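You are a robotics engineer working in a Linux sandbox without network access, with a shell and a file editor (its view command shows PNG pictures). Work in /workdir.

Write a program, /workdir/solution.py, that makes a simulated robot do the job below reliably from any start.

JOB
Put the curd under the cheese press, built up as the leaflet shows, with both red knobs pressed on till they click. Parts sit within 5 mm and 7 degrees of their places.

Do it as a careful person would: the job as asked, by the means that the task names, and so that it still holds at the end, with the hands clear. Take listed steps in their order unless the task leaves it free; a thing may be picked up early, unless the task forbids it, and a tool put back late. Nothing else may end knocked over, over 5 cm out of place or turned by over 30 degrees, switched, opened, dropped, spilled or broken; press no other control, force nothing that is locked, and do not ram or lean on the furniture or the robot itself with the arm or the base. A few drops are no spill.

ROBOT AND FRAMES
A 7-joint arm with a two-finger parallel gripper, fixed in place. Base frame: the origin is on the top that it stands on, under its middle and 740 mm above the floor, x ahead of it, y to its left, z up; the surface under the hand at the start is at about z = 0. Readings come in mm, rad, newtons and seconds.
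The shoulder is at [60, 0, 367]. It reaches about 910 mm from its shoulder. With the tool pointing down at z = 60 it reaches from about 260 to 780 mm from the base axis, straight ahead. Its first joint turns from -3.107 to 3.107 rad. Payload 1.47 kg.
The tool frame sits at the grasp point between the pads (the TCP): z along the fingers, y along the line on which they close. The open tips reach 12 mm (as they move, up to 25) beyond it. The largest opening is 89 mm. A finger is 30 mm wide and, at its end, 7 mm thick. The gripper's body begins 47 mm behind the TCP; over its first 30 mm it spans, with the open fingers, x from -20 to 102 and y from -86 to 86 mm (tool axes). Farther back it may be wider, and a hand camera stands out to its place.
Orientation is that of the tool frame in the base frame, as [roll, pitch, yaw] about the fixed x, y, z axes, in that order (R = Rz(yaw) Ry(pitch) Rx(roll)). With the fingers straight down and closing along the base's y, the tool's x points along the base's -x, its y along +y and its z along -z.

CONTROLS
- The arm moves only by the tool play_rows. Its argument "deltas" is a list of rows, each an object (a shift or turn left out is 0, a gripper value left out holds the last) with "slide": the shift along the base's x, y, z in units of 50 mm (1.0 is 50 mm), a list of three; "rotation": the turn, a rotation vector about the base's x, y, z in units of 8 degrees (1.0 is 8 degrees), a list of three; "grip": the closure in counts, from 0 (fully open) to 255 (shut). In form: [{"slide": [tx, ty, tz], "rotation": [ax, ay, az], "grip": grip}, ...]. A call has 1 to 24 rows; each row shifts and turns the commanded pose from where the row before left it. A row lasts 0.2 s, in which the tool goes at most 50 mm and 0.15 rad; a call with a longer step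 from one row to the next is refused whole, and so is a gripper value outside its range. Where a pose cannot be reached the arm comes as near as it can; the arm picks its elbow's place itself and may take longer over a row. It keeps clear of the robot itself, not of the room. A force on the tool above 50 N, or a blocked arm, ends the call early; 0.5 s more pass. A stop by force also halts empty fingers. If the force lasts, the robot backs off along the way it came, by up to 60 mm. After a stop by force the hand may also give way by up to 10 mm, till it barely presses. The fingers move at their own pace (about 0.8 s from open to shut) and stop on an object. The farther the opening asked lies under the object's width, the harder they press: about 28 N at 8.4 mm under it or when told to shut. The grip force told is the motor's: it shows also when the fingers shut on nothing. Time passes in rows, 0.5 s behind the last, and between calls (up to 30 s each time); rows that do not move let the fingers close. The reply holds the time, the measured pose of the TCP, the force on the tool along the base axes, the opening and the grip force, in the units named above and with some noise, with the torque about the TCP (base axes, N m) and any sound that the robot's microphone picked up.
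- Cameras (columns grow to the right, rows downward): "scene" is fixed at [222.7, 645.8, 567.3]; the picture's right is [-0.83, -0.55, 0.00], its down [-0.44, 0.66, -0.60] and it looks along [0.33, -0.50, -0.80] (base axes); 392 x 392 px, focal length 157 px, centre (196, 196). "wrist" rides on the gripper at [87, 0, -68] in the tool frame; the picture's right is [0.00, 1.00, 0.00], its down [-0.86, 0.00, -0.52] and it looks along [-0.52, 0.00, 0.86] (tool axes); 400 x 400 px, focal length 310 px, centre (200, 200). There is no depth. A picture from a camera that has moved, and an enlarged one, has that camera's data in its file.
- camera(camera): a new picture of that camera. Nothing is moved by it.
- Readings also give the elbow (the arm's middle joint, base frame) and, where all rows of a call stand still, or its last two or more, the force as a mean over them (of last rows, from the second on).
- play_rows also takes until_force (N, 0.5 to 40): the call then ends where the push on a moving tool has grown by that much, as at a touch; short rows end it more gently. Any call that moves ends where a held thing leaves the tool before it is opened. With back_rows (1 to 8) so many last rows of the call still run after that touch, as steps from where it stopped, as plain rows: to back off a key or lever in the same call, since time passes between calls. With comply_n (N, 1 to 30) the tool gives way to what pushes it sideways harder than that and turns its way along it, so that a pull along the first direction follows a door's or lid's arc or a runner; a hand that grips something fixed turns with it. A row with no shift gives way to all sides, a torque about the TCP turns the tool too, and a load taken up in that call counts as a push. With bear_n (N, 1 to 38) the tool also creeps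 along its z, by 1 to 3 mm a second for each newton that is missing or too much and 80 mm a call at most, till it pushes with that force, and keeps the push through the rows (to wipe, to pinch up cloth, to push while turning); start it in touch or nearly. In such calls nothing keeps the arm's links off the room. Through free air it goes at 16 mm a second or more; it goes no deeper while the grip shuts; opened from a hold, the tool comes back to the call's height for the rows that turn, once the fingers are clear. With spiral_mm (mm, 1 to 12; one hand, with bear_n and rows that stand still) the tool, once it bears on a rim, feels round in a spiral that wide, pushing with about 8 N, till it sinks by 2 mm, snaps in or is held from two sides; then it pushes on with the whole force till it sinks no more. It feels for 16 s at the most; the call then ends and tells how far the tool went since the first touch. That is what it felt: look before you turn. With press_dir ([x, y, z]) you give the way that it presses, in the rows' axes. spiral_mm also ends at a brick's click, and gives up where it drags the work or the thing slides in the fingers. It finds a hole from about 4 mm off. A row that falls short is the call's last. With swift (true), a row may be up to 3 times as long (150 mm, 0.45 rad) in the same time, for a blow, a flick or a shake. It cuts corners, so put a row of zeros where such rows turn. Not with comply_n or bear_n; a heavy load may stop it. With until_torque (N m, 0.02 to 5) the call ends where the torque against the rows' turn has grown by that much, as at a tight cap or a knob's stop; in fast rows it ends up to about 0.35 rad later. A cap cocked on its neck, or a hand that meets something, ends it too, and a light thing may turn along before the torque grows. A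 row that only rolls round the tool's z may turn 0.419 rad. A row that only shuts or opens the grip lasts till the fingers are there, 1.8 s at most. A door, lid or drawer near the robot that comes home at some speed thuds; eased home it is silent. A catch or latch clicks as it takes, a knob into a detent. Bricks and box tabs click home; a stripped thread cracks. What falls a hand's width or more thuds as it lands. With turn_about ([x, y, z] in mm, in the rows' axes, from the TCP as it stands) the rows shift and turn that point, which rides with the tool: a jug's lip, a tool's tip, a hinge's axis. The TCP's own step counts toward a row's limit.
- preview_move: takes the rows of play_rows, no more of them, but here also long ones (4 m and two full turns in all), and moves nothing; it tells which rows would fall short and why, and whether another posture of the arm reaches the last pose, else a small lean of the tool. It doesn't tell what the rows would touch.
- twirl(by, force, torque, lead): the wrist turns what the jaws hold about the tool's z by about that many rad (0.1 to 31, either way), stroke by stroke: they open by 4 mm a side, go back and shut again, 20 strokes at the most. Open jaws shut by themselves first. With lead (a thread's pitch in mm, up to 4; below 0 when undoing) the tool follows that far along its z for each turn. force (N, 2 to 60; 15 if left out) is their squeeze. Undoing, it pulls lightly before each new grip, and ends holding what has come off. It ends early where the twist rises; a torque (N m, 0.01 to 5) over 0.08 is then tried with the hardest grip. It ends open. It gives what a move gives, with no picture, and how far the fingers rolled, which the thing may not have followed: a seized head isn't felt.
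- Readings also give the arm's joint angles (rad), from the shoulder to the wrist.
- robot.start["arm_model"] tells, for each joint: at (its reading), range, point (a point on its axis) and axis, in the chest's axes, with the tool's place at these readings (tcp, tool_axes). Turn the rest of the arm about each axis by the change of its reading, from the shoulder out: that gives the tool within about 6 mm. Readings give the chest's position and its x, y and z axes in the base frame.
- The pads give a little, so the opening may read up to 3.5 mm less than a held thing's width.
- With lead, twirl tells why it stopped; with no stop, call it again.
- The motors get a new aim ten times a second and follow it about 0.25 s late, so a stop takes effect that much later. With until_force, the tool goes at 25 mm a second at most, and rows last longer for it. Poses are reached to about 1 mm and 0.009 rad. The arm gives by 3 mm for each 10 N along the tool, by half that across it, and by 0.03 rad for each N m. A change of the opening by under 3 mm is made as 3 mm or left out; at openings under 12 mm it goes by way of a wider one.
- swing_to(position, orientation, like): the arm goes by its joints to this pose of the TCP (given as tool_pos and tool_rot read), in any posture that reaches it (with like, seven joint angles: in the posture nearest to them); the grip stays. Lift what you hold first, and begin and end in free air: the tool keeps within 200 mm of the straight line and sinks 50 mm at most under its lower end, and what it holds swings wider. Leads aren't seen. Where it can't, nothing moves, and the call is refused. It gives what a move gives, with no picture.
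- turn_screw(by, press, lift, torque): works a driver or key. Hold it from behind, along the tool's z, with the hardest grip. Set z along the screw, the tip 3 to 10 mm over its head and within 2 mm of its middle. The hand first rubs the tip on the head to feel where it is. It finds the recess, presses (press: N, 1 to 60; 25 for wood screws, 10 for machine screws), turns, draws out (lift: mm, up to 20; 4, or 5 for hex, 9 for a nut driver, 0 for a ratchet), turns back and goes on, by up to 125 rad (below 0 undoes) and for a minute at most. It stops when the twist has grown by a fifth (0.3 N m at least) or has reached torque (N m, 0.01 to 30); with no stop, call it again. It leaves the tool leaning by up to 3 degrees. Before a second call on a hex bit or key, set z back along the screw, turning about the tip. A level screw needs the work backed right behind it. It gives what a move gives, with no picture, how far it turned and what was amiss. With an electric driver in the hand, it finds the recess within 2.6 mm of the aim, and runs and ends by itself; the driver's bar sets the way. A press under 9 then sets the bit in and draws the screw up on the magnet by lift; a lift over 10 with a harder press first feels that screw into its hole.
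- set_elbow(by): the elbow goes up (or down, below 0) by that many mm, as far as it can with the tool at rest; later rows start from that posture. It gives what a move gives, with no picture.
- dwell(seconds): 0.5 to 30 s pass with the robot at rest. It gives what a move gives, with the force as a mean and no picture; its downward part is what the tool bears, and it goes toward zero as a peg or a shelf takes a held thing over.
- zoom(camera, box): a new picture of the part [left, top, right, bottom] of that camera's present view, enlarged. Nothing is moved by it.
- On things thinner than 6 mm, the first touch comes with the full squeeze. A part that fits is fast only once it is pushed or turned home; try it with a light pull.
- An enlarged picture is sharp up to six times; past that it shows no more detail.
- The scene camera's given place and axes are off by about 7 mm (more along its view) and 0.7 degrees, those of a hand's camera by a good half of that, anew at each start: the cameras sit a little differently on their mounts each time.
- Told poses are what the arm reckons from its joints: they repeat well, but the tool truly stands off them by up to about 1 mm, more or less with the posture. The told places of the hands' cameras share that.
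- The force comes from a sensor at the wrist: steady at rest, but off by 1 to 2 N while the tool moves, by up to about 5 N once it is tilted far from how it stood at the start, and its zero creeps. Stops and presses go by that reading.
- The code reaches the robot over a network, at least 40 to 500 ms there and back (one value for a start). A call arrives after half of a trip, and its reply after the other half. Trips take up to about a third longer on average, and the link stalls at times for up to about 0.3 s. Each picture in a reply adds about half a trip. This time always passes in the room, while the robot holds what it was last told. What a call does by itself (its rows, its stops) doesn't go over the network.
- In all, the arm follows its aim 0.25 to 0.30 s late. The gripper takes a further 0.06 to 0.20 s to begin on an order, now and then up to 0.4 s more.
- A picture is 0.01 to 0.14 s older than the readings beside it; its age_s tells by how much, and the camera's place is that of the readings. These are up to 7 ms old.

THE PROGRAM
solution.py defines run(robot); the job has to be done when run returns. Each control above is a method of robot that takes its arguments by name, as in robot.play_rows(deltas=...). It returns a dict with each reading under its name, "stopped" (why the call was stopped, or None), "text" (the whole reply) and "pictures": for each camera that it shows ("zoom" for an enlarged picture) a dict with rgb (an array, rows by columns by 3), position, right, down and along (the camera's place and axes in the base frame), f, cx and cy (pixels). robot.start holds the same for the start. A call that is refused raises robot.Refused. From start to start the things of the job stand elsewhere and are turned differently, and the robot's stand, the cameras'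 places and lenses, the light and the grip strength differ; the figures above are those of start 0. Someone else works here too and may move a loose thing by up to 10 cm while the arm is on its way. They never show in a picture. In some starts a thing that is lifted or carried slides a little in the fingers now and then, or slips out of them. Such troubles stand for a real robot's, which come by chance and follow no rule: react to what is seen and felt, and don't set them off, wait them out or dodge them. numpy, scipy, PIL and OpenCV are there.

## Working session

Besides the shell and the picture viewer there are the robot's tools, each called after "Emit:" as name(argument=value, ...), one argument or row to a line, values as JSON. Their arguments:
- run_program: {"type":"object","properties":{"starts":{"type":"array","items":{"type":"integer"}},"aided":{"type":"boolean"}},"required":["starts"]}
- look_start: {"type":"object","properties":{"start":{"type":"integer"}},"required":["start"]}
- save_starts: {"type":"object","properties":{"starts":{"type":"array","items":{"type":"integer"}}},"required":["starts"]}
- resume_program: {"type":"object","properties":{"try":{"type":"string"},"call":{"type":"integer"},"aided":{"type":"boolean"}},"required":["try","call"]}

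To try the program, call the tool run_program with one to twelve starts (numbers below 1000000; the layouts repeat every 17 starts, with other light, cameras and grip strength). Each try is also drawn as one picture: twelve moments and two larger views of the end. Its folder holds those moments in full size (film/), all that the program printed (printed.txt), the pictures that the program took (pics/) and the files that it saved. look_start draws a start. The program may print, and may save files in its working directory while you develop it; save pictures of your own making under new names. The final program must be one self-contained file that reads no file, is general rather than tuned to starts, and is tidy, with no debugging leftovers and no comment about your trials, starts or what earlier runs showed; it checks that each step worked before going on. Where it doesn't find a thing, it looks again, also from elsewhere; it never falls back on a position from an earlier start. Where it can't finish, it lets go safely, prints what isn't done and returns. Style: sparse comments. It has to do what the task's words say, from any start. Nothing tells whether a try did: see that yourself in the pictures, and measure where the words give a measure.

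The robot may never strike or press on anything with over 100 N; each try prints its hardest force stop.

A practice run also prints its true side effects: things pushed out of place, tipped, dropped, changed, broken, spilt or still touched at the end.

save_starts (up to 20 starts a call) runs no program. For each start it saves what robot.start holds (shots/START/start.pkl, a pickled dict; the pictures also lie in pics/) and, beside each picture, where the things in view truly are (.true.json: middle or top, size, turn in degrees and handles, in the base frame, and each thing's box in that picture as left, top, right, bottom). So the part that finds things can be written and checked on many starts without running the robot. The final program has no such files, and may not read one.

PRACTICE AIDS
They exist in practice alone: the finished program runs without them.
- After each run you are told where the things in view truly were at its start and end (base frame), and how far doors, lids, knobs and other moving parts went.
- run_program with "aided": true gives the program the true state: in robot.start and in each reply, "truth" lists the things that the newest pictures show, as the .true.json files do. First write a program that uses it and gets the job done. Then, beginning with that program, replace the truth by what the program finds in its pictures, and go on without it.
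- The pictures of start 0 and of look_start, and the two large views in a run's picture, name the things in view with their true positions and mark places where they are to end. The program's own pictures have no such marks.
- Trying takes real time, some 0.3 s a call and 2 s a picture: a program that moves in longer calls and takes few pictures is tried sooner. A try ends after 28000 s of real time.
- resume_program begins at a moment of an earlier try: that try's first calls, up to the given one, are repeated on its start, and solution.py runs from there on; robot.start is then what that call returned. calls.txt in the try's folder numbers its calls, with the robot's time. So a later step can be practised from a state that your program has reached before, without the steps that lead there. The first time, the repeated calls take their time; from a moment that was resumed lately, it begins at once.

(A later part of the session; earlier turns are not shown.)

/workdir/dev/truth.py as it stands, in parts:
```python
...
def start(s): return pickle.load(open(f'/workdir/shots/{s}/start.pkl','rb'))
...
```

```bash
cd /workdir; cat > dev/a_geo.py <<'E'
"""Builds the cheese press as its leaflet shows. Lengths are in mm, angles in rad, forces in N."""
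import itertools

import cv2
import numpy as np
from scipy.spatial.transform import Rotation

UP = np.array([0.0, 0.0, 1.0])
EYE = np.eye(3)
SHOULDER = np.array([60.0, 0.0, 367.0])


class Trouble(Exception):
    """A step did not work out."""


# ---------------------------------------------------------------- geometry

def vec(*values):
    return np.array(values, float)


def unit(v):
    return v / np.maximum(np.linalg.norm(v, axis=-1, keepdims=True), 1e-9)


def wrap(angle):
    return (angle + np.pi) % (2 * np.pi) - np.pi


def turn(rotvec):
    return Rotation.from_rotvec(rotvec).as_matrix()


def turn_between(start, end):
    return Rotation.from_matrix(end @ start.T).as_rotvec()


def spin(angle):
    return turn(np.multiply.outer(angle, UP))


def leaning_to(axis):
    """The shortest rotation that takes the vertical to this axis."""
    hinge = np.cross(UP, axis)
    sine = np.linalg.norm(hinge)
    return turn((hinge / sine if sine > 1e-9 else EYE[0]) * np.arctan2(sine, axis[2]))


def hand_turn(yaw, pitch=0.0):
    """Fingers down with the camera towards yaw; a positive pitch raises the camera's side."""
    return spin(yaw) @ turn(np.multiply.outer(pitch, -EYE[1])) @ np.diag([1.0, -1.0, -1.0])


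def bearing(point):
    return np.arctan2(point[..., 1] - SHOULDER[1], point[..., 0] - SHOULDER[0])


def radius(point):
    return np.hypot(point[..., 0] - SHOULDER[0], point[..., 1] - SHOULDER[1])


class Pose:
    def __init__(self, p=(0, 0, 0), R=EYE):
        self.p, self.R = np.array(p, float), np.array(R, float)

    def __matmul__(self, other):
        return Pose(self.at(other.p), self.R @ other.R)

    def at(self, local):
        return np.asarray(local, float) @ self.R.T + self.p

    def local(self, point):
        return (point - self.p) @ self.R

    def inverse(self):
        return Pose(-self.p @ self.R, self.R.T)

    def shifted(self, by):
        return Pose(self.p + by, self.R)

    def raised(self, by):
        return self.shifted(UP * by)

    @property
    def axis(self):
        return self.R[:, 2]

    @property
    def tilt(self):
        return np.arccos(np.clip(self.R[2, 2], -1, 1))

    @property
    def yaw(self):
        return np.arctan2(self.R[1, 0], self.R[0, 0])


class Box:
    def __init__(self, low, high, R=EYE):
        self.R = R
        self.middle, self.half = (vec(*low) + high) / 2, (vec(*high) - low) / 2

    def distance(self, points):
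        q = np.abs(points @ self.R - self.middle) - self.half
        return np.linalg.norm(np.maximum(q, 0), axis=-1) + np.minimum(q.max(-1), 0)

    def blocks(self, starts, rays):
        o, d = starts @ self.R - self.middle, rays @ self.R + 1e-9
        a, b = (-self.half + 0.2 - o) / d, (self.half - 0.2 - o) / d
        return np.minimum(np.maximum(a, b).min(1), 1) > np.maximum(np.minimum(a, b).max(1), 0)

    def skin(self, step=14):
        axes = [np.linspace(-h, h, int(2 * h / step) + 2) for h in self.half]
        grid = np.array(list(itertools.product(*axes)))
        return (grid[(np.abs(grid) > self.half - 0.01).sum(1) >= 2] + self.middle) @ self.R.T

    def edges(self):
        corners = np.array(list(itertools.product((-1, 1), repeat=3)))
        return [tuple(self.R @ (self.middle + self.half * c) for c in (a, b))
                for a, b in itertools.combinations(corners, 2) if (a != b).sum() == 1]


class Tube:
    def __init__(self, outer, z0, z1, inner=0.0, x=0.0, y=0.0):
        self.outer, self.inner = outer, inner
        self.middle, self.half = vec(x, y, (z0 + z1) / 2), (z1 - z0) / 2

    def distance(self, points):
        o = points - self.middle
        r = np.hypot(o[..., 0], o[..., 1])
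        across = np.maximum(r - self.outer, self.inner - r) if self.inner else r - self.outer
        along = np.abs(o[..., 2]) - self.half
        return np.hypot(np.maximum(across, 0), np.maximum(along, 0)) + np.minimum(np.maximum(across, along), 0)

    def blocks(self, starts, rays):
        o, d = starts - self.middle, rays + 1e-9
        t0, t1 = (-self.half + 0.2 - o[:, 2]) / d[:, 2], (self.half - 0.2 - o[:, 2]) / d[:, 2]
        a, b, c = (d[:, :2] ** 2).sum(1), (o[:, :2] * d[:, :2]).sum(1), (o[:, :2] ** 2).sum(1)

        def chord(r):
            root = np.sqrt(np.maximum(b * b - a * (c - r * r), 0))
            return (-b - root) / a, (-b + root) / a

        near, far = chord(self.outer - 0.2)
        near, far = np.maximum(np.maximum(np.minimum(t0, t1), 0), near), np.minimum(np.minimum(np.maximum(t0, t1), 1), far)
        if not self.inner:
            return far > near
        enters, leaves = chord(self.inner + 0.2)
        return (far > near) & ((near < enters) | (far > leaves))

    def skin(self, step=14):
        a = np.linspace(0, 2 * np.pi, int(2 * np.pi * self.outer / step) + 5)[1:]
        levels = np.linspace(-self.half, self.half, int(self.half / step) + 2)
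        return np.array([(self.outer * np.cos(t), self.outer * np.sin(t), z) for t in a for z in levels]) + self.middle


class Shape:
    """Solids for clearance and hiding; rings (r, z, x, y), walls (r, z0, z1, x, y) and lines that show as edges."""

    def __init__(self, solids, rings=(), walls=(), lines=(), round_=True, step=4.0):
        self.solids, self.round, self.step = solids, round_, step
        self.walls = [tuple(w) + (0, 0) * (len(w) == 3) for w in walls]
        self.skin = np.vstack([s.skin() for s in solids])
        self.height = self.skin[:, 2].max()
        self.width = np.hypot(self.skin[:, 0], self.skin[:, 1]).max()
        self.middle = UP * self.height / 2
        self.reach = np.linalg.norm(self.skin - self.middle, axis=1).max()
        points, tangents = [], []
        for ring in rings:
            r, z, x, y = tuple(ring) + (0, 0) * (len(ring) == 2)
            a = np.linspace(0, 2 * np.pi, max(20, int(2 * np.pi * r / step)), endpoint=False)
            points.append(np.c_[x + r * np.cos(a), y + r * np.sin(a), z + 0 * a])
            tangents.append(np.c_[-np.sin(a), np.cos(a), 0 * a])
        for a, b in lines:
            a, b = vec(*a), vec(*b)
            count = max(2, int(np.linalg.norm(b - a) / step))
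            points.append(a + np.outer((np.arange(count) + 0.5) / count, b - a))
            tangents.append(np.tile(unit(b - a), (count, 1)))
        self.points, self.tangents = np.vstack(points), np.vstack(tangents)

    def outline(self, eye):
        """Edge points and their directions for an eye at this place in the shape's frame."""
        points, tangents = [self.points], [self.tangents]
        for r, z0, z1, x, y in self.walls:
            gap = np.hypot(eye[0] - x, eye[1] - y)
            if gap > r + 1:
                count = max(2, int((z1 - z0) / self.step))
                z = z0 + (np.arange(count) + 0.5) / count * (z1 - z0)
                for side in (-1, 1):
                    a = np.arctan2(eye[1] - y, eye[0] - x) + side * np.arccos(r / gap)
                    points.append(np.c_[x + r * np.cos(a) + 0 * z, y + r * np.sin(a) + 0 * z, z])
                    tangents.append(np.tile(UP, (count, 1)))
        return np.vstack(points), np.vstack(tangents)


class Thing:
    def __init__(self, name, shape, pose=None):
        self.name, self.shape, self.pose = name, shape, pose

    @property
    def middle(self):
        return self.pose.at(self.shape.middle)

    def moved_to(self, pose):
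        return Thing(self.name, self.shape, pose)

    def distance(self, points):
        local = self.pose.local(points)
        return np.min([s.distance(local) for s in self.shape.solids], axis=0)

    def hides(self, points, eye):
        local = self.pose.local(points)
        rays = self.pose.local(eye) - local
        return np.any([s.blocks(local, rays) for s in self.shape.solids], axis=0)


E
cat > dev/b_kit.py <<'E'
# ---------------------------------------------------------------- the kit

BOARD_TOP, BASE_HEIGHT, ROD_SPAN = 14.0, 45.0, 95.0


def weight_shape(r, height):
    return Shape([Tube(r, 0, height, 6)], [(r, 0), (r, height), (7.2, height), (7.2, 0)], [(r, 0, height)], step=3)


def bar_shape(length, width, height, hole, solids=(), rings=(), walls=()):
    slab = Box((-length / 2, -width / 2, 0), (length / 2, width / 2, height))
    holes = [(hole, z, x, 0) for x in (-ROD_SPAN, ROD_SPAN) for z in (0, height)]
    return Shape([slab, *solids], holes + list(rings), walls, slab.edges(), round_=False)


def rack_shape():
    slats = [Box((-half, y - 2, 0), (half, y + 2, 20)) for y, half in ((-28, 38), (0, 47), (28, 38))]
    return Shape([Tube(51.5, 0, 26, 47.5), *slats], [(51.5, 0), (51.5, 26), (47.5, 26)], [(51.5, 0, 26)],
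                 [(a, b) for s in slats for a, b in s.edges() if a[2] == b[2] > 0 and a[1] == b[1]], round_=False)


def board_shape():
    slab = Box((-390, -220, 0), (390, 100, BOARD_TOP))
    sockets = [Tube(13, 0, 34, 9, x, 65) for x in (-205, 205)]
    rests = [Box((x - 5, -212, 0), (x + 5, -168, 30)) for x in (90, 210)]
    rests += [Box((303, y - 5, 0), (367, y + 5, 30)) for y in (-100, 20)]
    return Shape([slab, *sockets, *rests], lines=[(a, b) for a, b in slab.edges() if a[2] == b[2] > 0],
                 round_=False, step=12)


def leaflet_shape():
    sheet = Box((-210, -2, 0), (210, 2, 297), turn(vec(-0.471, 0, 0)))
    return Shape([sheet, Box((-170, 70, 0), (170, 195, 130))],
                 lines=[(a, b) for a, b in sheet.edges() if (a @ sheet.R)[1] < 0 and (b @ sheet.R)[1] < 0],
                 round_=False, step=10)


PEGS = [(x, y) for x in (-44, 44) for y in (-44, 44)]
BOARD, LEAFLET, RACK = board_shape(), leaflet_shape(), rack_shape()
BASE = bar_shape(240, 150, BASE_HEIGHT, 9, [Tube(4, 45, 55, 0, x, y) for x, y in PEGS],
                 [(4, 45, x, y) for x, y in PEGS])
DISH = Shape([Tube(56, 0, 20, 54), Tube(56, 0, 2)], [(56, 0), (56, 20), (54, 20), (54, 2)], [(56, 0, 20)])
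HOOP = Shape([Tube(45, 0, 75, 41), Tube(45, 0, 45)], [(45, 0), (45, 75), (41, 75), (41, 45)], [(45, 0, 75)])
FOLLOWER = Shape([Tube(40, 0, 14), Tube(17, 14, 59)], [(40, 0), (40, 14), (17, 14), (17, 59)],
                 [(40, 0, 14), (17, 14, 59)])
ROD = Shape([Tube(8, 0, 230), Tube(5, 230, 257)], [(8, 230), (5, 255), (3, 257)], [(8, 2, 230), (5, 232, 255)])
PRESS_BAR = bar_shape(236, 48, 18, 9.5, [Tube(5, 18, 76)], [(5, 74), (3, 76)], [(5, 18, 74)])
TIE_BAR = bar_shape(220, 28, 14, 6)
LARGE, MEDIUM, SMALL = weight_shape(29, 22), weight_shape(24, 18), weight_shape(19, 16)
KNOB = Shape([Tube(13, 0, 16), Tube(9, 16, 20)], [(13, 0), (13, 16), (9, 20), (5.5, 0)], [(13, 0, 16)], step=2)


E
cat > dev/c_arm.py <<'E'
# ---------------------------------------------------------------- the arm's own shape

FULL_OPEN = 88.8
UPPER_ARM, FOREARM = np.hypot(52.5, 293), np.hypot(77.5, 342.5)
WRIST_BEHIND, WRIST_ASIDE = 246.8, 76.0
CAMERA_MOUNT = Pose((86.1, -0.15, -68.8), np.array([[0, 1, 0], [-0.8557, 0, -0.5174], [-0.5174, 0, 0.8557]]).T)


def tip_reach(opening):
    return float(np.interp(opening, [0, 30, 44, 58, 72, 89], [25, 25, 23.8, 21.8, 18.5, 12.3]))


def grip_counts(opening):
    return int(round(np.interp(opening, [0, 10, 19, 30, 72, FULL_OPEN], [255, 226, 200, 170, 50, 0])))


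def finger_boxes(opening):
    y, tip = opening / 2, tip_reach(opening)
    return [Box((-16, min(s * y, s * (y + thick)), tip - 60), (16, max(s * y, s * (y + thick)), end))
            for s in (-1, 1) for thick, end in ((8, tip + 1), (15, tip - 15))]


def hand_spheres(opening):
    """Rows of x, y, z and radius in the tool frame; the radii include a margin."""
    y, tip = opening / 2, tip_reach(opening)
    rows = [(88, 0, -72, 25), (70, 0, -98, 14), (52, 0, -118, 14), (-42, 0, -95, 23), (-42, 0, -125, 23),
            (0, 0, -66, 23), (0, 0, -100, 34), (0, 0, -190, 60)]
    for s in (-1, 1):
        rows += [(x, s * (y + b), tip, 1) for x in (-14, 0, 14) for b in (0.5, 6.5)]
        rows += [(x, s * (y + 3.5), tip - z, 4.5) for x in (-11, 0, 11) for z in (6, 14)]
        rows += [(x, s * (y + 7), tip - z, 9) for x in (-8, 8) for z in (25, 37)]
        rows += [(0, s * (y + 12), tip - 50, 15), (0, s * (y + 29), tip - 68, 14), (0, s * (y + 33), tip - 85, 14)]
        rows += [(x, s * 41, -56, 13) for x in (-11, 11)]
        rows += [(0, s * 30, -70, 26), (0, s * 26, -100, 34), (0, s * 20, -135, 42)]
    return np.array(rows, float)


def arm_posture(P, R):
    """For tool poses, with the elbow up: the spare reach, the three wrist joints and spheres round the links."""
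    def dot(a, b):
        return (a * b).sum(-1)

    def angle(a, b, about):
        return np.arctan2(dot(np.cross(a, b), about), dot(a, b))

    z = R[:, None, :, 2]
    foot = P[:, None] - WRIST_BEHIND * z
    x0 = unit(np.cross(np.cross(UP, foot - SHOULDER), z))

    def solve(swing):
        x6 = x0 * np.cos(swing)[..., None] + np.cross(z, x0) * np.sin(swing)[..., None]
        wrist = foot + WRIST_ASIDE * x6
        span = np.linalg.norm(wrist - SHOULDER, axis=-1)
        out = unit((wrist - SHOULDER) * [1, 1, 0])
        lean = np.arctan2(radius(wrist), wrist[..., 2] - SHOULDER[2])
        up = lean - np.arccos(np.clip((UPPER_ARM ** 2 + span ** 2 - FOREARM ** 2) / (2 * UPPER_ARM * span), -1, 1))
        fore = lean + np.arccos(np.clip((FOREARM ** 2 + span ** 2 - UPPER_ARM ** 2) / (2 * FOREARM * span), -1, 1))
        fore = fore + np.arctan2(77.5, 342.5)
        elbow = SHOULDER + UPPER_ARM * (out * np.sin(up)[..., None] + UP * np.cos(up)[..., None])
        z5 = out * np.sin(fore)[..., None] + UP * np.cos(fore)[..., None]
        return x6, np.cross(z, x6), z5, np.cross(UP, out), wrist, elbow, span

    swings = np.linspace(-1.35, 1.35, 28)
    _, y6, z5, *_ = solve(np.tile(swings, (len(P), 1)))
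    miss = dot(y6, z5)
    cost = np.abs(swings[:-1] + 0.05) + 9 * (miss[:, :-1] * miss[:, 1:] > 0)
    i, k = np.arange(len(P)), cost.argmin(1)
    share = np.clip(miss[i, k] / (miss[i, k] - miss[i, k + 1] + 1e-12), 0, 1)
    x6, y6, z5, side, wrist, elbow, span = (a[:, 0] for a in solve((swings[k] + 0.1 * share)[:, None]))
    z = z[:, 0]
    spare = np.minimum(UPPER_ARM + FOREARM - span, span - 150) - 100 * (cost[i, k] > 5)
    joints = np.c_[angle(side, y6, z5), angle(z5, z, y6), angle(-x6, R[:, :, 0], z)]
    centres = [foot[:, 0], wrist, wrist - 45 * y6, wrist + 45 * y6, elbow, (elbow + SHOULDER) / 2]
    centres += [wrist - d * z5 for d in (60, 120, 180, 240)]
    return spare, joints, np.stack(centres, 1), vec(54, 56, 54, 54, 75, 75, 62, 58, 58, 62)


def reachable(spare, joints):
    return (spare > 3) & (np.abs(joints[:, 2]) < 2.85) & (joints[:, 1] > -1.4)


def clearance(P, R, spheres, things, load=None):
    """The least gap for each tool pose, or -99 out of reach. A load is a set of points in the tool frame."""
    spare, joints, links, link_radii = arm_posture(P, R)
    if load is not None:
        spheres = np.vstack([spheres, np.c_[load, np.zeros(len(load))]])
    points = np.concatenate([np.einsum('nij,mj->nmi', R, spheres[:, :3]) + P[:, None], links], 1)
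    radii = np.broadcast_to(np.r_[spheres[:, 3], link_radii], points.shape[:2])
    gaps = np.minimum(points[..., 2] - radii, 40)
    for thing in things:
        near = np.linalg.norm(points - thing.middle, axis=-1) - radii - thing.shape.reach < gaps
        if near.any():
            gaps[near] = np.minimum(gaps[near], thing.distance(points[near]) - radii[near])
    return np.where(reachable(spare, joints), gaps.min(1), -99)


def stack(poses):
    return np.array([a.p for a in poses]), np.array([a.R for a in poses])


def eased(length, turning, pace=1.0):
    """Shares of a leg at which its rows end: slow at both ends."""
    rows = max(length / 42, turning / 0.125) / pace
    steps = np.ones(int(np.ceil(rows + min(2.4, 2 * rows))) or 1)
    for i, share in enumerate((0.25, 0.6)[:(len(steps) - 1) // 2]):
        steps[i] = steps[-1 - i] = share
    return np.cumsum(steps) / steps.sum()


def straight(start, end, pace=1.0):
    shift, rotvec = end.p - start.p, turn_between(start.R, end.R)
    return [Pose(start.p + s * shift, turn(s * rotvec) @ start.R)
            for s in eased(np.linalg.norm(shift), np.linalg.norm(rotvec), pace)]


def arm_coordinates(pose):
    """Radius, bearing and height, then yaw, pitch and roll against the arm's plane."""
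    R = spin(-bearing(pose.p)) @ pose.R @ np.diag([1.0, -1.0, -1.0])
    roll, pitch, yaw = Rotation.from_matrix(R).as_euler('yxz')[[1, 0, 2]]
    return vec(radius(pose.p), bearing(pose.p), pose.p[2], yaw, pitch, roll)


def from_arm_coordinates(rows):
    r, heading, z, yaw, pitch, roll = rows.T
    R = spin(heading) @ Rotation.from_euler('yxz', np.c_[pitch, roll, yaw]).as_matrix() @ np.diag([1.0, -1.0, -1.0])
    return np.c_[SHOULDER[0] + r * np.cos(heading), SHOULDER[1] + r * np.sin(heading), z], R


def sweep(start, end, pace=1.0):
    """A leg that goes round the shoulder, so that the last joint stays within its range."""
    a, b = arm_coordinates(start), arm_coordinates(end)
    P, R = from_arm_coordinates(a + np.outer(np.linspace(0, 1, 13), b - a))
    length = 12 * np.linalg.norm(np.diff(P, axis=0), axis=1).max()
    turning = 12 * max(np.linalg.norm(turn_between(u, v)) for u, v in zip(R, R[1:]))
    return [Pose(*pair) for pair in zip(*from_arm_coordinates(a + np.outer(eased(length, turning, pace), b - a)))]


def lifted(pose, height):
    """The pose raised to this height, or as far towards it as the arm reaches with ease."""
    poses = [pose.raised(d) for d in np.linspace(0, max(0, height - pose.p[2]), 12)]
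    spare, joints = arm_posture(*stack(poses))[:2]
    good = reachable(spare - min(8, spare[0] - 4), joints)
    return poses[-1 if good.all() else max(0, good.argmin() - 1)]


def routes(start, end, pace):
    yield sweep(start, end, pace)
    low = max(start.p[2], end.p[2])
    heights = [low] + [z for z in (130, 190, 250, 310, 350, 390, 430, 480) if z > low + 15]
    for inner, height in itertools.product((None, 540, 430), heights):
        first, last = lifted(start, height), lifted(end, height)
        stops = [first, last]
        if inner:
            rows = np.array([arm_coordinates(first), arm_coordinates(last)])
            rows[:, 0], rows[:, 2], rows[:, 4:] = np.clip(rows[:, 0], 380, inner), height, rows[:, 4:] * 0.4
            stops[1:1] = [Pose(*pair) for pair in zip(*from_arm_coordinates(rows))]
        legs = [sweep(a, b, pace) for a, b in zip(stops, stops[1:])]
        yield sum(legs, straight(start, first, pace)) + straight(last, end, pace)


def find_route(start, end, spheres, things, load=None, pace=1.0):
    """The first route with a good margin, else the one with the best margin."""
    ends = clearance(*stack([start, end]), spheres, things, load)
    best, best_gap = None, -3
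    for route in routes(start, end, pace):
        P, R = stack([start] + route)
        P, R = np.vstack([P[1:], (P[1:] + P[:-1]) / 2]), np.vstack([R[1:], R[1:]])
        wanted = np.full(len(P), 18.0)
        for pose, gap in zip((start, end), ends):
            wanted = np.minimum(wanted, gap - 1 + 0.25 * np.hypot(*(P - pose.p)[:, :2].T)
                                + 25 * np.linalg.norm(R - pose.R, axis=(1, 2)))
        gaps = clearance(P, R, spheres, things, load)
        if (gaps >= wanted).all():
            return route
        if gaps[gaps < wanted].min() > max(best_gap, 3):
            best, best_gap = route, gaps[gaps < wanted].min()
    if best is None:
        raise Trouble('no free way for the arm')
    return best


# ---------------------------------------------------------------- moving the arm

class Arm:
    def __init__(self, robot):
        self.robot = robot
        self.note(robot.start)
        self.aim = self.pose
        self.opening = self.width

    def note(self, reply):
        self.reply = reply
        self.pose = Pose(reply['tool_pos'], Rotation.from_euler('xyz', reply['tool_rot']).as_matrix())
        self.width, self.force = reply['width'], vec(*reply['contact_force'])
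        return reply

    def follow(self, poses, **options):
        """Runs through these poses; tells why it stopped, if it did."""
        for first in range(0, len(poses), 24):
            batch = [self.aim] + poses[first:first + 24]
            rows = [{'slide': ((b.p - a.p) / 50).tolist(), 'rotation': (np.degrees(turn_between(a.R, b.R)) / 8).tolist()}
                    for a, b in zip(batch, batch[1:])]
            stopped = self.note(self.robot.play_rows(deltas=rows, **options))['stopped']
            self.aim = self.pose if stopped else batch[-1]
            if stopped:
                return stopped
        return None

    def grip(self, opening):
        self.opening = opening
        self.note(self.robot.play_rows(deltas=[{'grip': grip_counts(opening)}]))

    def raise_elbow(self):
        if abs(self.reply['joint angles'][2]) > 0.3:
            self.note(self.robot.set_elbow(by=80))


E
cat > dev/truthworld.py <<'E'
SHAPES={'cheese press base':BASE,'guide rod':ROD,'whey dish':DISH,'draining rack':RACK,'curd hoop':HOOP,'press follower':FOLLOWER,'pressing bar':PRESS_BAR,'large iron weight':LARGE,'medium iron weight':MEDIUM,'small iron weight':SMALL,'top tie bar':TIE_BAR,'rod end knob':KNOB}
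def truth_world(L):
    out=[]
    base=[t for t in L if t['name']=='cheese press base'][0]; rods=[t for t in L if t['name']=='guide rod']
    yaw=np.radians(base['yaw'])
    if len(rods)==2:
        d=np.array(rods[1]['centre'])-rods[0]['centre']; yaw=np.arctan2(d[1],d[0])
    F=Pose(base['centre'][:2]+[0],spin(yaw)); out.append(Thing('board',BOARD,F))
    for t in L:
        if t['name'] in SHAPES:
            sh=SHAPES[t['name']]; R=spin(np.radians(t['yaw'])); c=np.array(t['centre'])
            if t['tilt']:
                l=F.local(c); o=np.array([max(abs(l[0])-390,0)*np.sign(l[0]),max(l[1]-100,0)+min(l[1]+220,0),0])
                o=F.R@unit(o+[0,1e-6,0]); a=np.radians(t['tilt']); R=leaning_to(o*np.sin(a)+UP*np.cos(a))@R
            out.append(Thing(t['name'],sh,Pose(c-R@sh.middle,R)))
        elif 'leaflet' in t['name']:
            R=spin(np.radians(t['yaw'])); out.append(Thing('leaflet',LEAFLET,Pose(np.array(t['centre'])*[1,1,0]-R@[0,96,0],R)))
    return out
E
cat > dev/p1.py <<'E'
import pickle
def run(robot):
    arm=Arm(robot); W=truth_world(robot.start['truth']); out={}
    def go(p,yaw,pitch=0):
        p=vec(*p); e=Pose(p,hand_turn(bearing(p)+yaw,pitch))
        st=arm.follow(find_route(arm.aim,e,hand_spheres(arm.opening),W))
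        sp,j,_,_=arm_posture(*stack([e]))
        print('go',p,st,np.round(arm.pose.p-p,1),np.round(turn_between(e.R,arm.pose.R),3),arm.reply['joint angles'],np.round(j,2),np.round(sp),arm.reply['clock'])
    def shot(n,box):
        c=robot.zoom(camera='scene',box=box)['pictures']['zoom']; c['r']={k:v for k,v in arm.reply.items() if k!='pictures'}; out[n]=c
    def elbow():
        r=arm.note(robot.set_elbow(by=80)); print(r['joint angles'],r['tool_pos'],r['clock'],r['text'].split('\n')[-1])
    go([450,300,330],0); elbow()
    go([560,480,300],0,0.6); elbow(); shot('a',[0,0,392,392])
    go([620,560,150],0,0.6); elbow(); shot('b',[0,0,392,392])
    go([640,590,120],0,0.7); elbow()
    go([800,100,200],0,0.6); elbow(); shot('c',[0,0,392,392])
    go([800,-150,200],0,0.6); elbow(); shot('d',[0,0,392,392])
    go([700,-380,200],0,0.6); elbow(); shot('e',[0,0,392,392])
    go([500,100,330],2.5,0.0); elbow()
    go([500,100,330],-2.5,0.0); elbow()
    go([500,100,330],1.5,0.5); elbow()
    go([520,100,150],1.5,1.0); elbow()
    go([520,100,150],0,1.0); elbow()
    go([520,100,150],0,-0.5); elbow()
    pickle.dump(out,open('out.pkl','wb'))
E
cat dev/a_geo.py dev/b_kit.py dev/c_arm.py dev/truthworld.py dev/p1.py > solution.py; python3 -c "import solution"
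```

```text
(no output)
```

Emit:
run_program(
  starts=[6],
  aided=true,
)

```text
start 6: the program ran to its end; ended at 79 s after 34 calls; force stops 0; side effects: none; picture: runs/007_start6/film.png
truly, at the start (base frame, mm): cheese press base middle [447.0, 342.0, 42.0], turned 91.0 degrees; guide rod middle [387.0, 135.0, 143.0], turned 91.0 degrees; guide rod middle [378.0, 545.0, 143.0], turned 91.0 degrees; whey dish middle [345.0, 12.0, 22.0], turned -78.0 degrees; draining rack middle [656.0, 153.0, 27.0], turned 168.0 degrees; curd hoop middle [497.0, 160.0, 52.0], turned -5.0 degrees; press follower middle [642.0, 4.0, 44.0], turned 161.0 degrees; pressing bar middle [480.0, 677.0, 62.0], turned -179.0 degrees; large iron weight middle [554.0, 589.0, 25.0], turned 91.0 degrees; medium iron weight middle [517.0, 522.0, 23.0], turned -179.0 degrees; small iron weight middle [579.0, 370.0, 22.0], turned 43.0 degrees; top tie bar middle [634.0, 496.0, 31.0], turned 91.0 degrees; rod end knob middle [457.0, 559.0, 24.0], turned -109.0 degrees; rod end knob middle [316.0, 585.0, 13.0], turned 102.0 degrees; cheese press leaflet middle [206.0, 466.0, 133.0], turned 89.0 degrees
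truly, at the end (base frame, mm): cheese press base middle [447.0, 342.0, 42.0], turned 91.0 degrees; guide rod middle [387.0, 135.0, 143.0], turned 91.0 degrees; guide rod middle [378.0, 545.0, 143.0], turned 91.0 degrees; whey dish middle [345.0, 12.0, 22.0], turned -78.0 degrees; draining rack middle [656.0, 153.0, 27.0], turned 168.0 degrees; curd hoop middle [497.0, 160.0, 52.0], turned -5.0 degrees; press follower middle [642.0, 4.0, 44.0], turned 161.0 degrees; pressing bar middle [480.0, 677.0, 62.0], turned -179.0 degrees; large iron weight middle [554.0, 589.0, 25.0], turned 91.0 degrees; top tie bar middle [634.0, 496.0, 31.0], turned 91.0 degrees; dairy board middle [507.0, 343.0, 17.0], turned 91.0 degrees
 0.21 -0.  ]] [104.] 21.4
[0.199, 0.778, -0.068, 1.555, 0.154, 0.209, -0.113] [799.7, 100.3, 199.1] 22.6 chest axes: [[1.0, 0.0, 0.0], [0.0, 1.0, 0.0], [0.0, 0.0, 1.0]]
go [ 800. -150.  200.] None [ 0.   0.7 -1.5] [0.003 0.    0.005] [-0.093, 0.81, -0.12, 1.496, 0.262, 0.246, -0.187] [[ 0.    0.24 -0.  ]] [96.] 25.7
[-0.093, 0.81, -0.12, 1.497, 0.262, 0.244, -0.188] [799.8, -150.3, 198.6] 26.9 chest axes: [[1.0, 0.0, 0.0], [0.0, 1.0, 0.0], [0.0, 0.0, 1.0]]
go [ 700. -380.  200.] None [ 0.  -0.9 -1.4] [ 0.004 -0.002 -0.   ] [-0.396, 0.78, -0.152, 1.552, 0.332, 0.227, -0.236] [[ 0.    0.21 -0.  ]] [107.] 30.0
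[-0.394, 0.78, -0.154, 1.552, 0.33, 0.227, -0.234] [700.2, -380.6, 198.7] 31.2 chest axes: [[1.0, 0.0, 0.0], [0.0, 1.0, 0.0], [0.0, 0.0, 1.0]]
go [500. 100. 330.] None [-0.2 -0.1 -1. ] [-0.001 -0.002  0.005] [-0.508, -0.08, 0.714, 2.103, 0.058, 1.1, -2.55] [[ 0.   1.1 -2.5]] [219.] 39.2
[-0.508, -0.08, 0.714, 2.103, 0.058, 1.1, -2.548] [500.0, 99.7, 329.0] 40.4 chest axes: [[1.0, 0.0, 0.0], [0.0, 1.0, 0.0], [0.0, 0.0, 1.0]]
go [500. 100. 330.] None [-0.4 -0.4 -0.9] [ 0.004  0.001 -0.001] [-0.761, -0.105, 0.951, 2.101, 0.101, 1.105, 2.421] [[0.  1.1 2.5]] [219.] 50.7
[-0.761, -0.106, 0.951, 2.101, 0.101, 1.105, 2.419] [499.8, 99.5, 329.8] 51.9 chest axes: [[1.0, 0.0, 0.0], [0.0, 1.0, 0.0], [0.0, 0.0, 1.0]]
go [500. 100. 330.] None [-0.1 -1.  -0.6] [ 0.004  0.002 -0.001] [-0.105, -0.012, 0.094, 2.096, 0.538, 1.203, -1.969] [[ 0.53  1.2  -1.96]] [218.] 60.7
[-0.105, -0.012, 0.094, 2.098, 0.538, 1.201, -1.967] [500.0, 99.2, 329.5] 61.9 chest axes: [[1.0, 0.0, 0.0], [0.0, 1.0, 0.0], [0.0, 0.0, 1.0]]
go [520. 100. 150.] None [ 0.4 -0.2 -0.6] [ 0.    -0.     0.002] [-0.293, 0.576, 0.134, 2.011, 0.946, 1.199, -2.546] [[ 1.    1.25 -2.58]] [197.] 64.2
[-0.291, 0.574, 0.134, 2.012, 0.946, 1.197, -2.546] [520.0, 99.9, 149.5] 65.3 chest axes: [[1.0, 0.0, 0.0], [0.0, 1.0, 0.0], [0.0, 0.0, 1.0]]
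go [520. 100. 150.] None [ 0.1 -0.6 -0.2] [ 0.002 -0.002  0.002] [-0.602, 0.918, 0.838, 2.695, 0.175, -1.26, -0.7] [[-0.   -1.21  0.  ]] [117.] 71.0
[-0.178, 0.696, 0.396, 2.705, 0.068, -1.22, -0.276] [520.1, 99.6, 149.0] 72.5 chest axes: [[1.0, 0.0, 0.0], [0.0, 1.0, 0.0], [0.0, 0.0, 1.0]]
go [520. 100. 150.] None [ 0.  -0.7 -0.7] [ 0.001  0.001 -0.001] [0.532, 0.67, -0.393, 1.663, 0.218, 1.363, -0.159] [[ 0.    1.34 -0.  ]] [125.] 77.7
[0.361, 0.639, -0.18, 1.669, 0.099, 1.346, -0.073] [520.2, 99.7, 149.4] 79.1 chest axes: [[1.0, 0.0, 0.0], [0.0, 1.0, 0.0], [0.0, 0.0, 1.0]]
```

```bash
cd /workdir; head -8 runs/007_start6/printed.txt | cut -c1-200; cat > dev/armfit.py <<'E'
import sys,pickle; sys.path.insert(0,'/workdir')
from solution import *
def Ry(a): return turn(vec(0,a,0))
def fk(q):
    S=np.array([60,0,367.]);R3=spin(q[0])@Ry(q[1])@spin(q[2]);E=S+R3@[52.5,0,293]
    R4=R3@Ry(q[3]);W=E+R4@[-77.5,0,342.5];R5=R4@spin(q[4]);R6=R5@Ry(q[5])
    return S,R3,E,R4,W,R5,R6
o=pickle.load(open('/workdir/runs/007_start6/out.pkl','rb'))
ims=[]
for k in 'bcde':
    c=o[k];im=cv2.resize(c['rgb'][...,::-1],None,fx=2.5,fy=2.5,interpolation=cv2.INTER_CUBIC)
    S,R3,E,R4,W,R5,R6=fk(c['r']['joint angles'])
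    z5=R5[:,2];y6=R6[:,1];foot=W-76*R6[:,0]
    L=[(foot,48),(W,50),(W-45*y6,48),(W+45*y6,48),(E,70),((E+S)/2,70)]+[(W-d*z5,r) for d,r in((60,56),(120,52),(180,52),(240,56))]
    for i,(P,r) in enumerate(L):
        v=P-c['position']; D=np.linalg.norm(v); n=v/D
        a=np.cross(n,[0,0,1]);a/=np.linalg.norm(a);b=np.cross(n,a);t=np.linspace(0,2*np.pi,40)[:,None]
        Q=v-n*r*r/D+(a*np.cos(t)+b*np.sin(t))*r*np.sqrt(max(0,1-r*r/D/D))
        z=Q@c['along']
        if z.min()<10: continue
        uv=np.c_[c['cx']+c['f']*(Q@c['right'])/z,c['cy']+c['f']*(Q@c['down'])/z]*2.5
        cv2.polylines(im,[uv.round().astype(np.int32)],True,(0,200,0) if i==3 else (0,0,255) if i==2 else (255,0,0),1,cv2.LINE_AA)
    ims.append(im[150:])
cv2.imwrite('/workdir/m.png',np.vstack([np.hstack(ims[:2]),np.hstack(ims[2:])]))
E
python3 dev/armfit.py
```

```text
go [450. 300. 330.] None [ 0.1 -0.4 -0.3] [0.002 0.004 0.   ] [0.735, 0.075, -0.084, 1.944, 0.01, 1.124, -0.01] [[ 0.    1.12 -0.  ]] [183.] 5.4
[0.735, 0.075, -0.084, 1.944, 0.01, 1.124, -0.012] [450.1, 299.7, 329.6] 6.6 chest axes: [[1.0, 0.0, 0.0], [0.0, 1.0, 0.0], [0.0, 0.0, 1.0]]
go [560. 480. 300.] None [ 0.2  0.2 -0.4] [ 0.     0.    -0.001] [0.819, 0.445, -0.058, 1.787, 0.063, 0.311, -0.044] [[ 0.    0.31 -0.  ]] [149.] 9.0
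[0.819, 0.443, -0.056, 1.789, 0.063, 0.309, -0.044] [560.0, 479.8, 299.5] 10.2 chest axes: [[1.0, 0.0, 0.0], [0.0, 1.0, 0.0], [0.0, 0.0, 1.0]]
go [620. 560. 150.] None [-0.2 -0.5 -1.5] [-0.002 -0.     0.005] [0.803, 1.031, -0.024, 1.244, 0.056, 0.267, -0.042] [[ 0.    0.27 -0.  ]] [56.] 12.9
[0.803, 1.03, -0.023, 1.246, 0.056, 0.265, -0.042] [619.5, 559.5, 148.8] 14.1 chest axes: [[1.0, 0.0, 0.0], [0.0, 1.0, 0.0], [0.0, 0.0, 1.0]]
go [640. 590. 120.] None [-0.1  0.  -1. ] [ 0.002 -0.001 -0.001] [0.806, 1.241, -0.019, 1.004, 0.054, 0.195, -0.035] [[ 0.   0.2 -0. ]] [29.] 16.2
[0.806, 1.241, -0.019, 1.007, 0.054, 0.194, -0.035] [639.9, 589.8, 119.0] 17.4 chest axes: [[1.0, 0.0, 0.0], [0.0, 1.0, 0.0], [0.0, 0.0, 1.0]]
```

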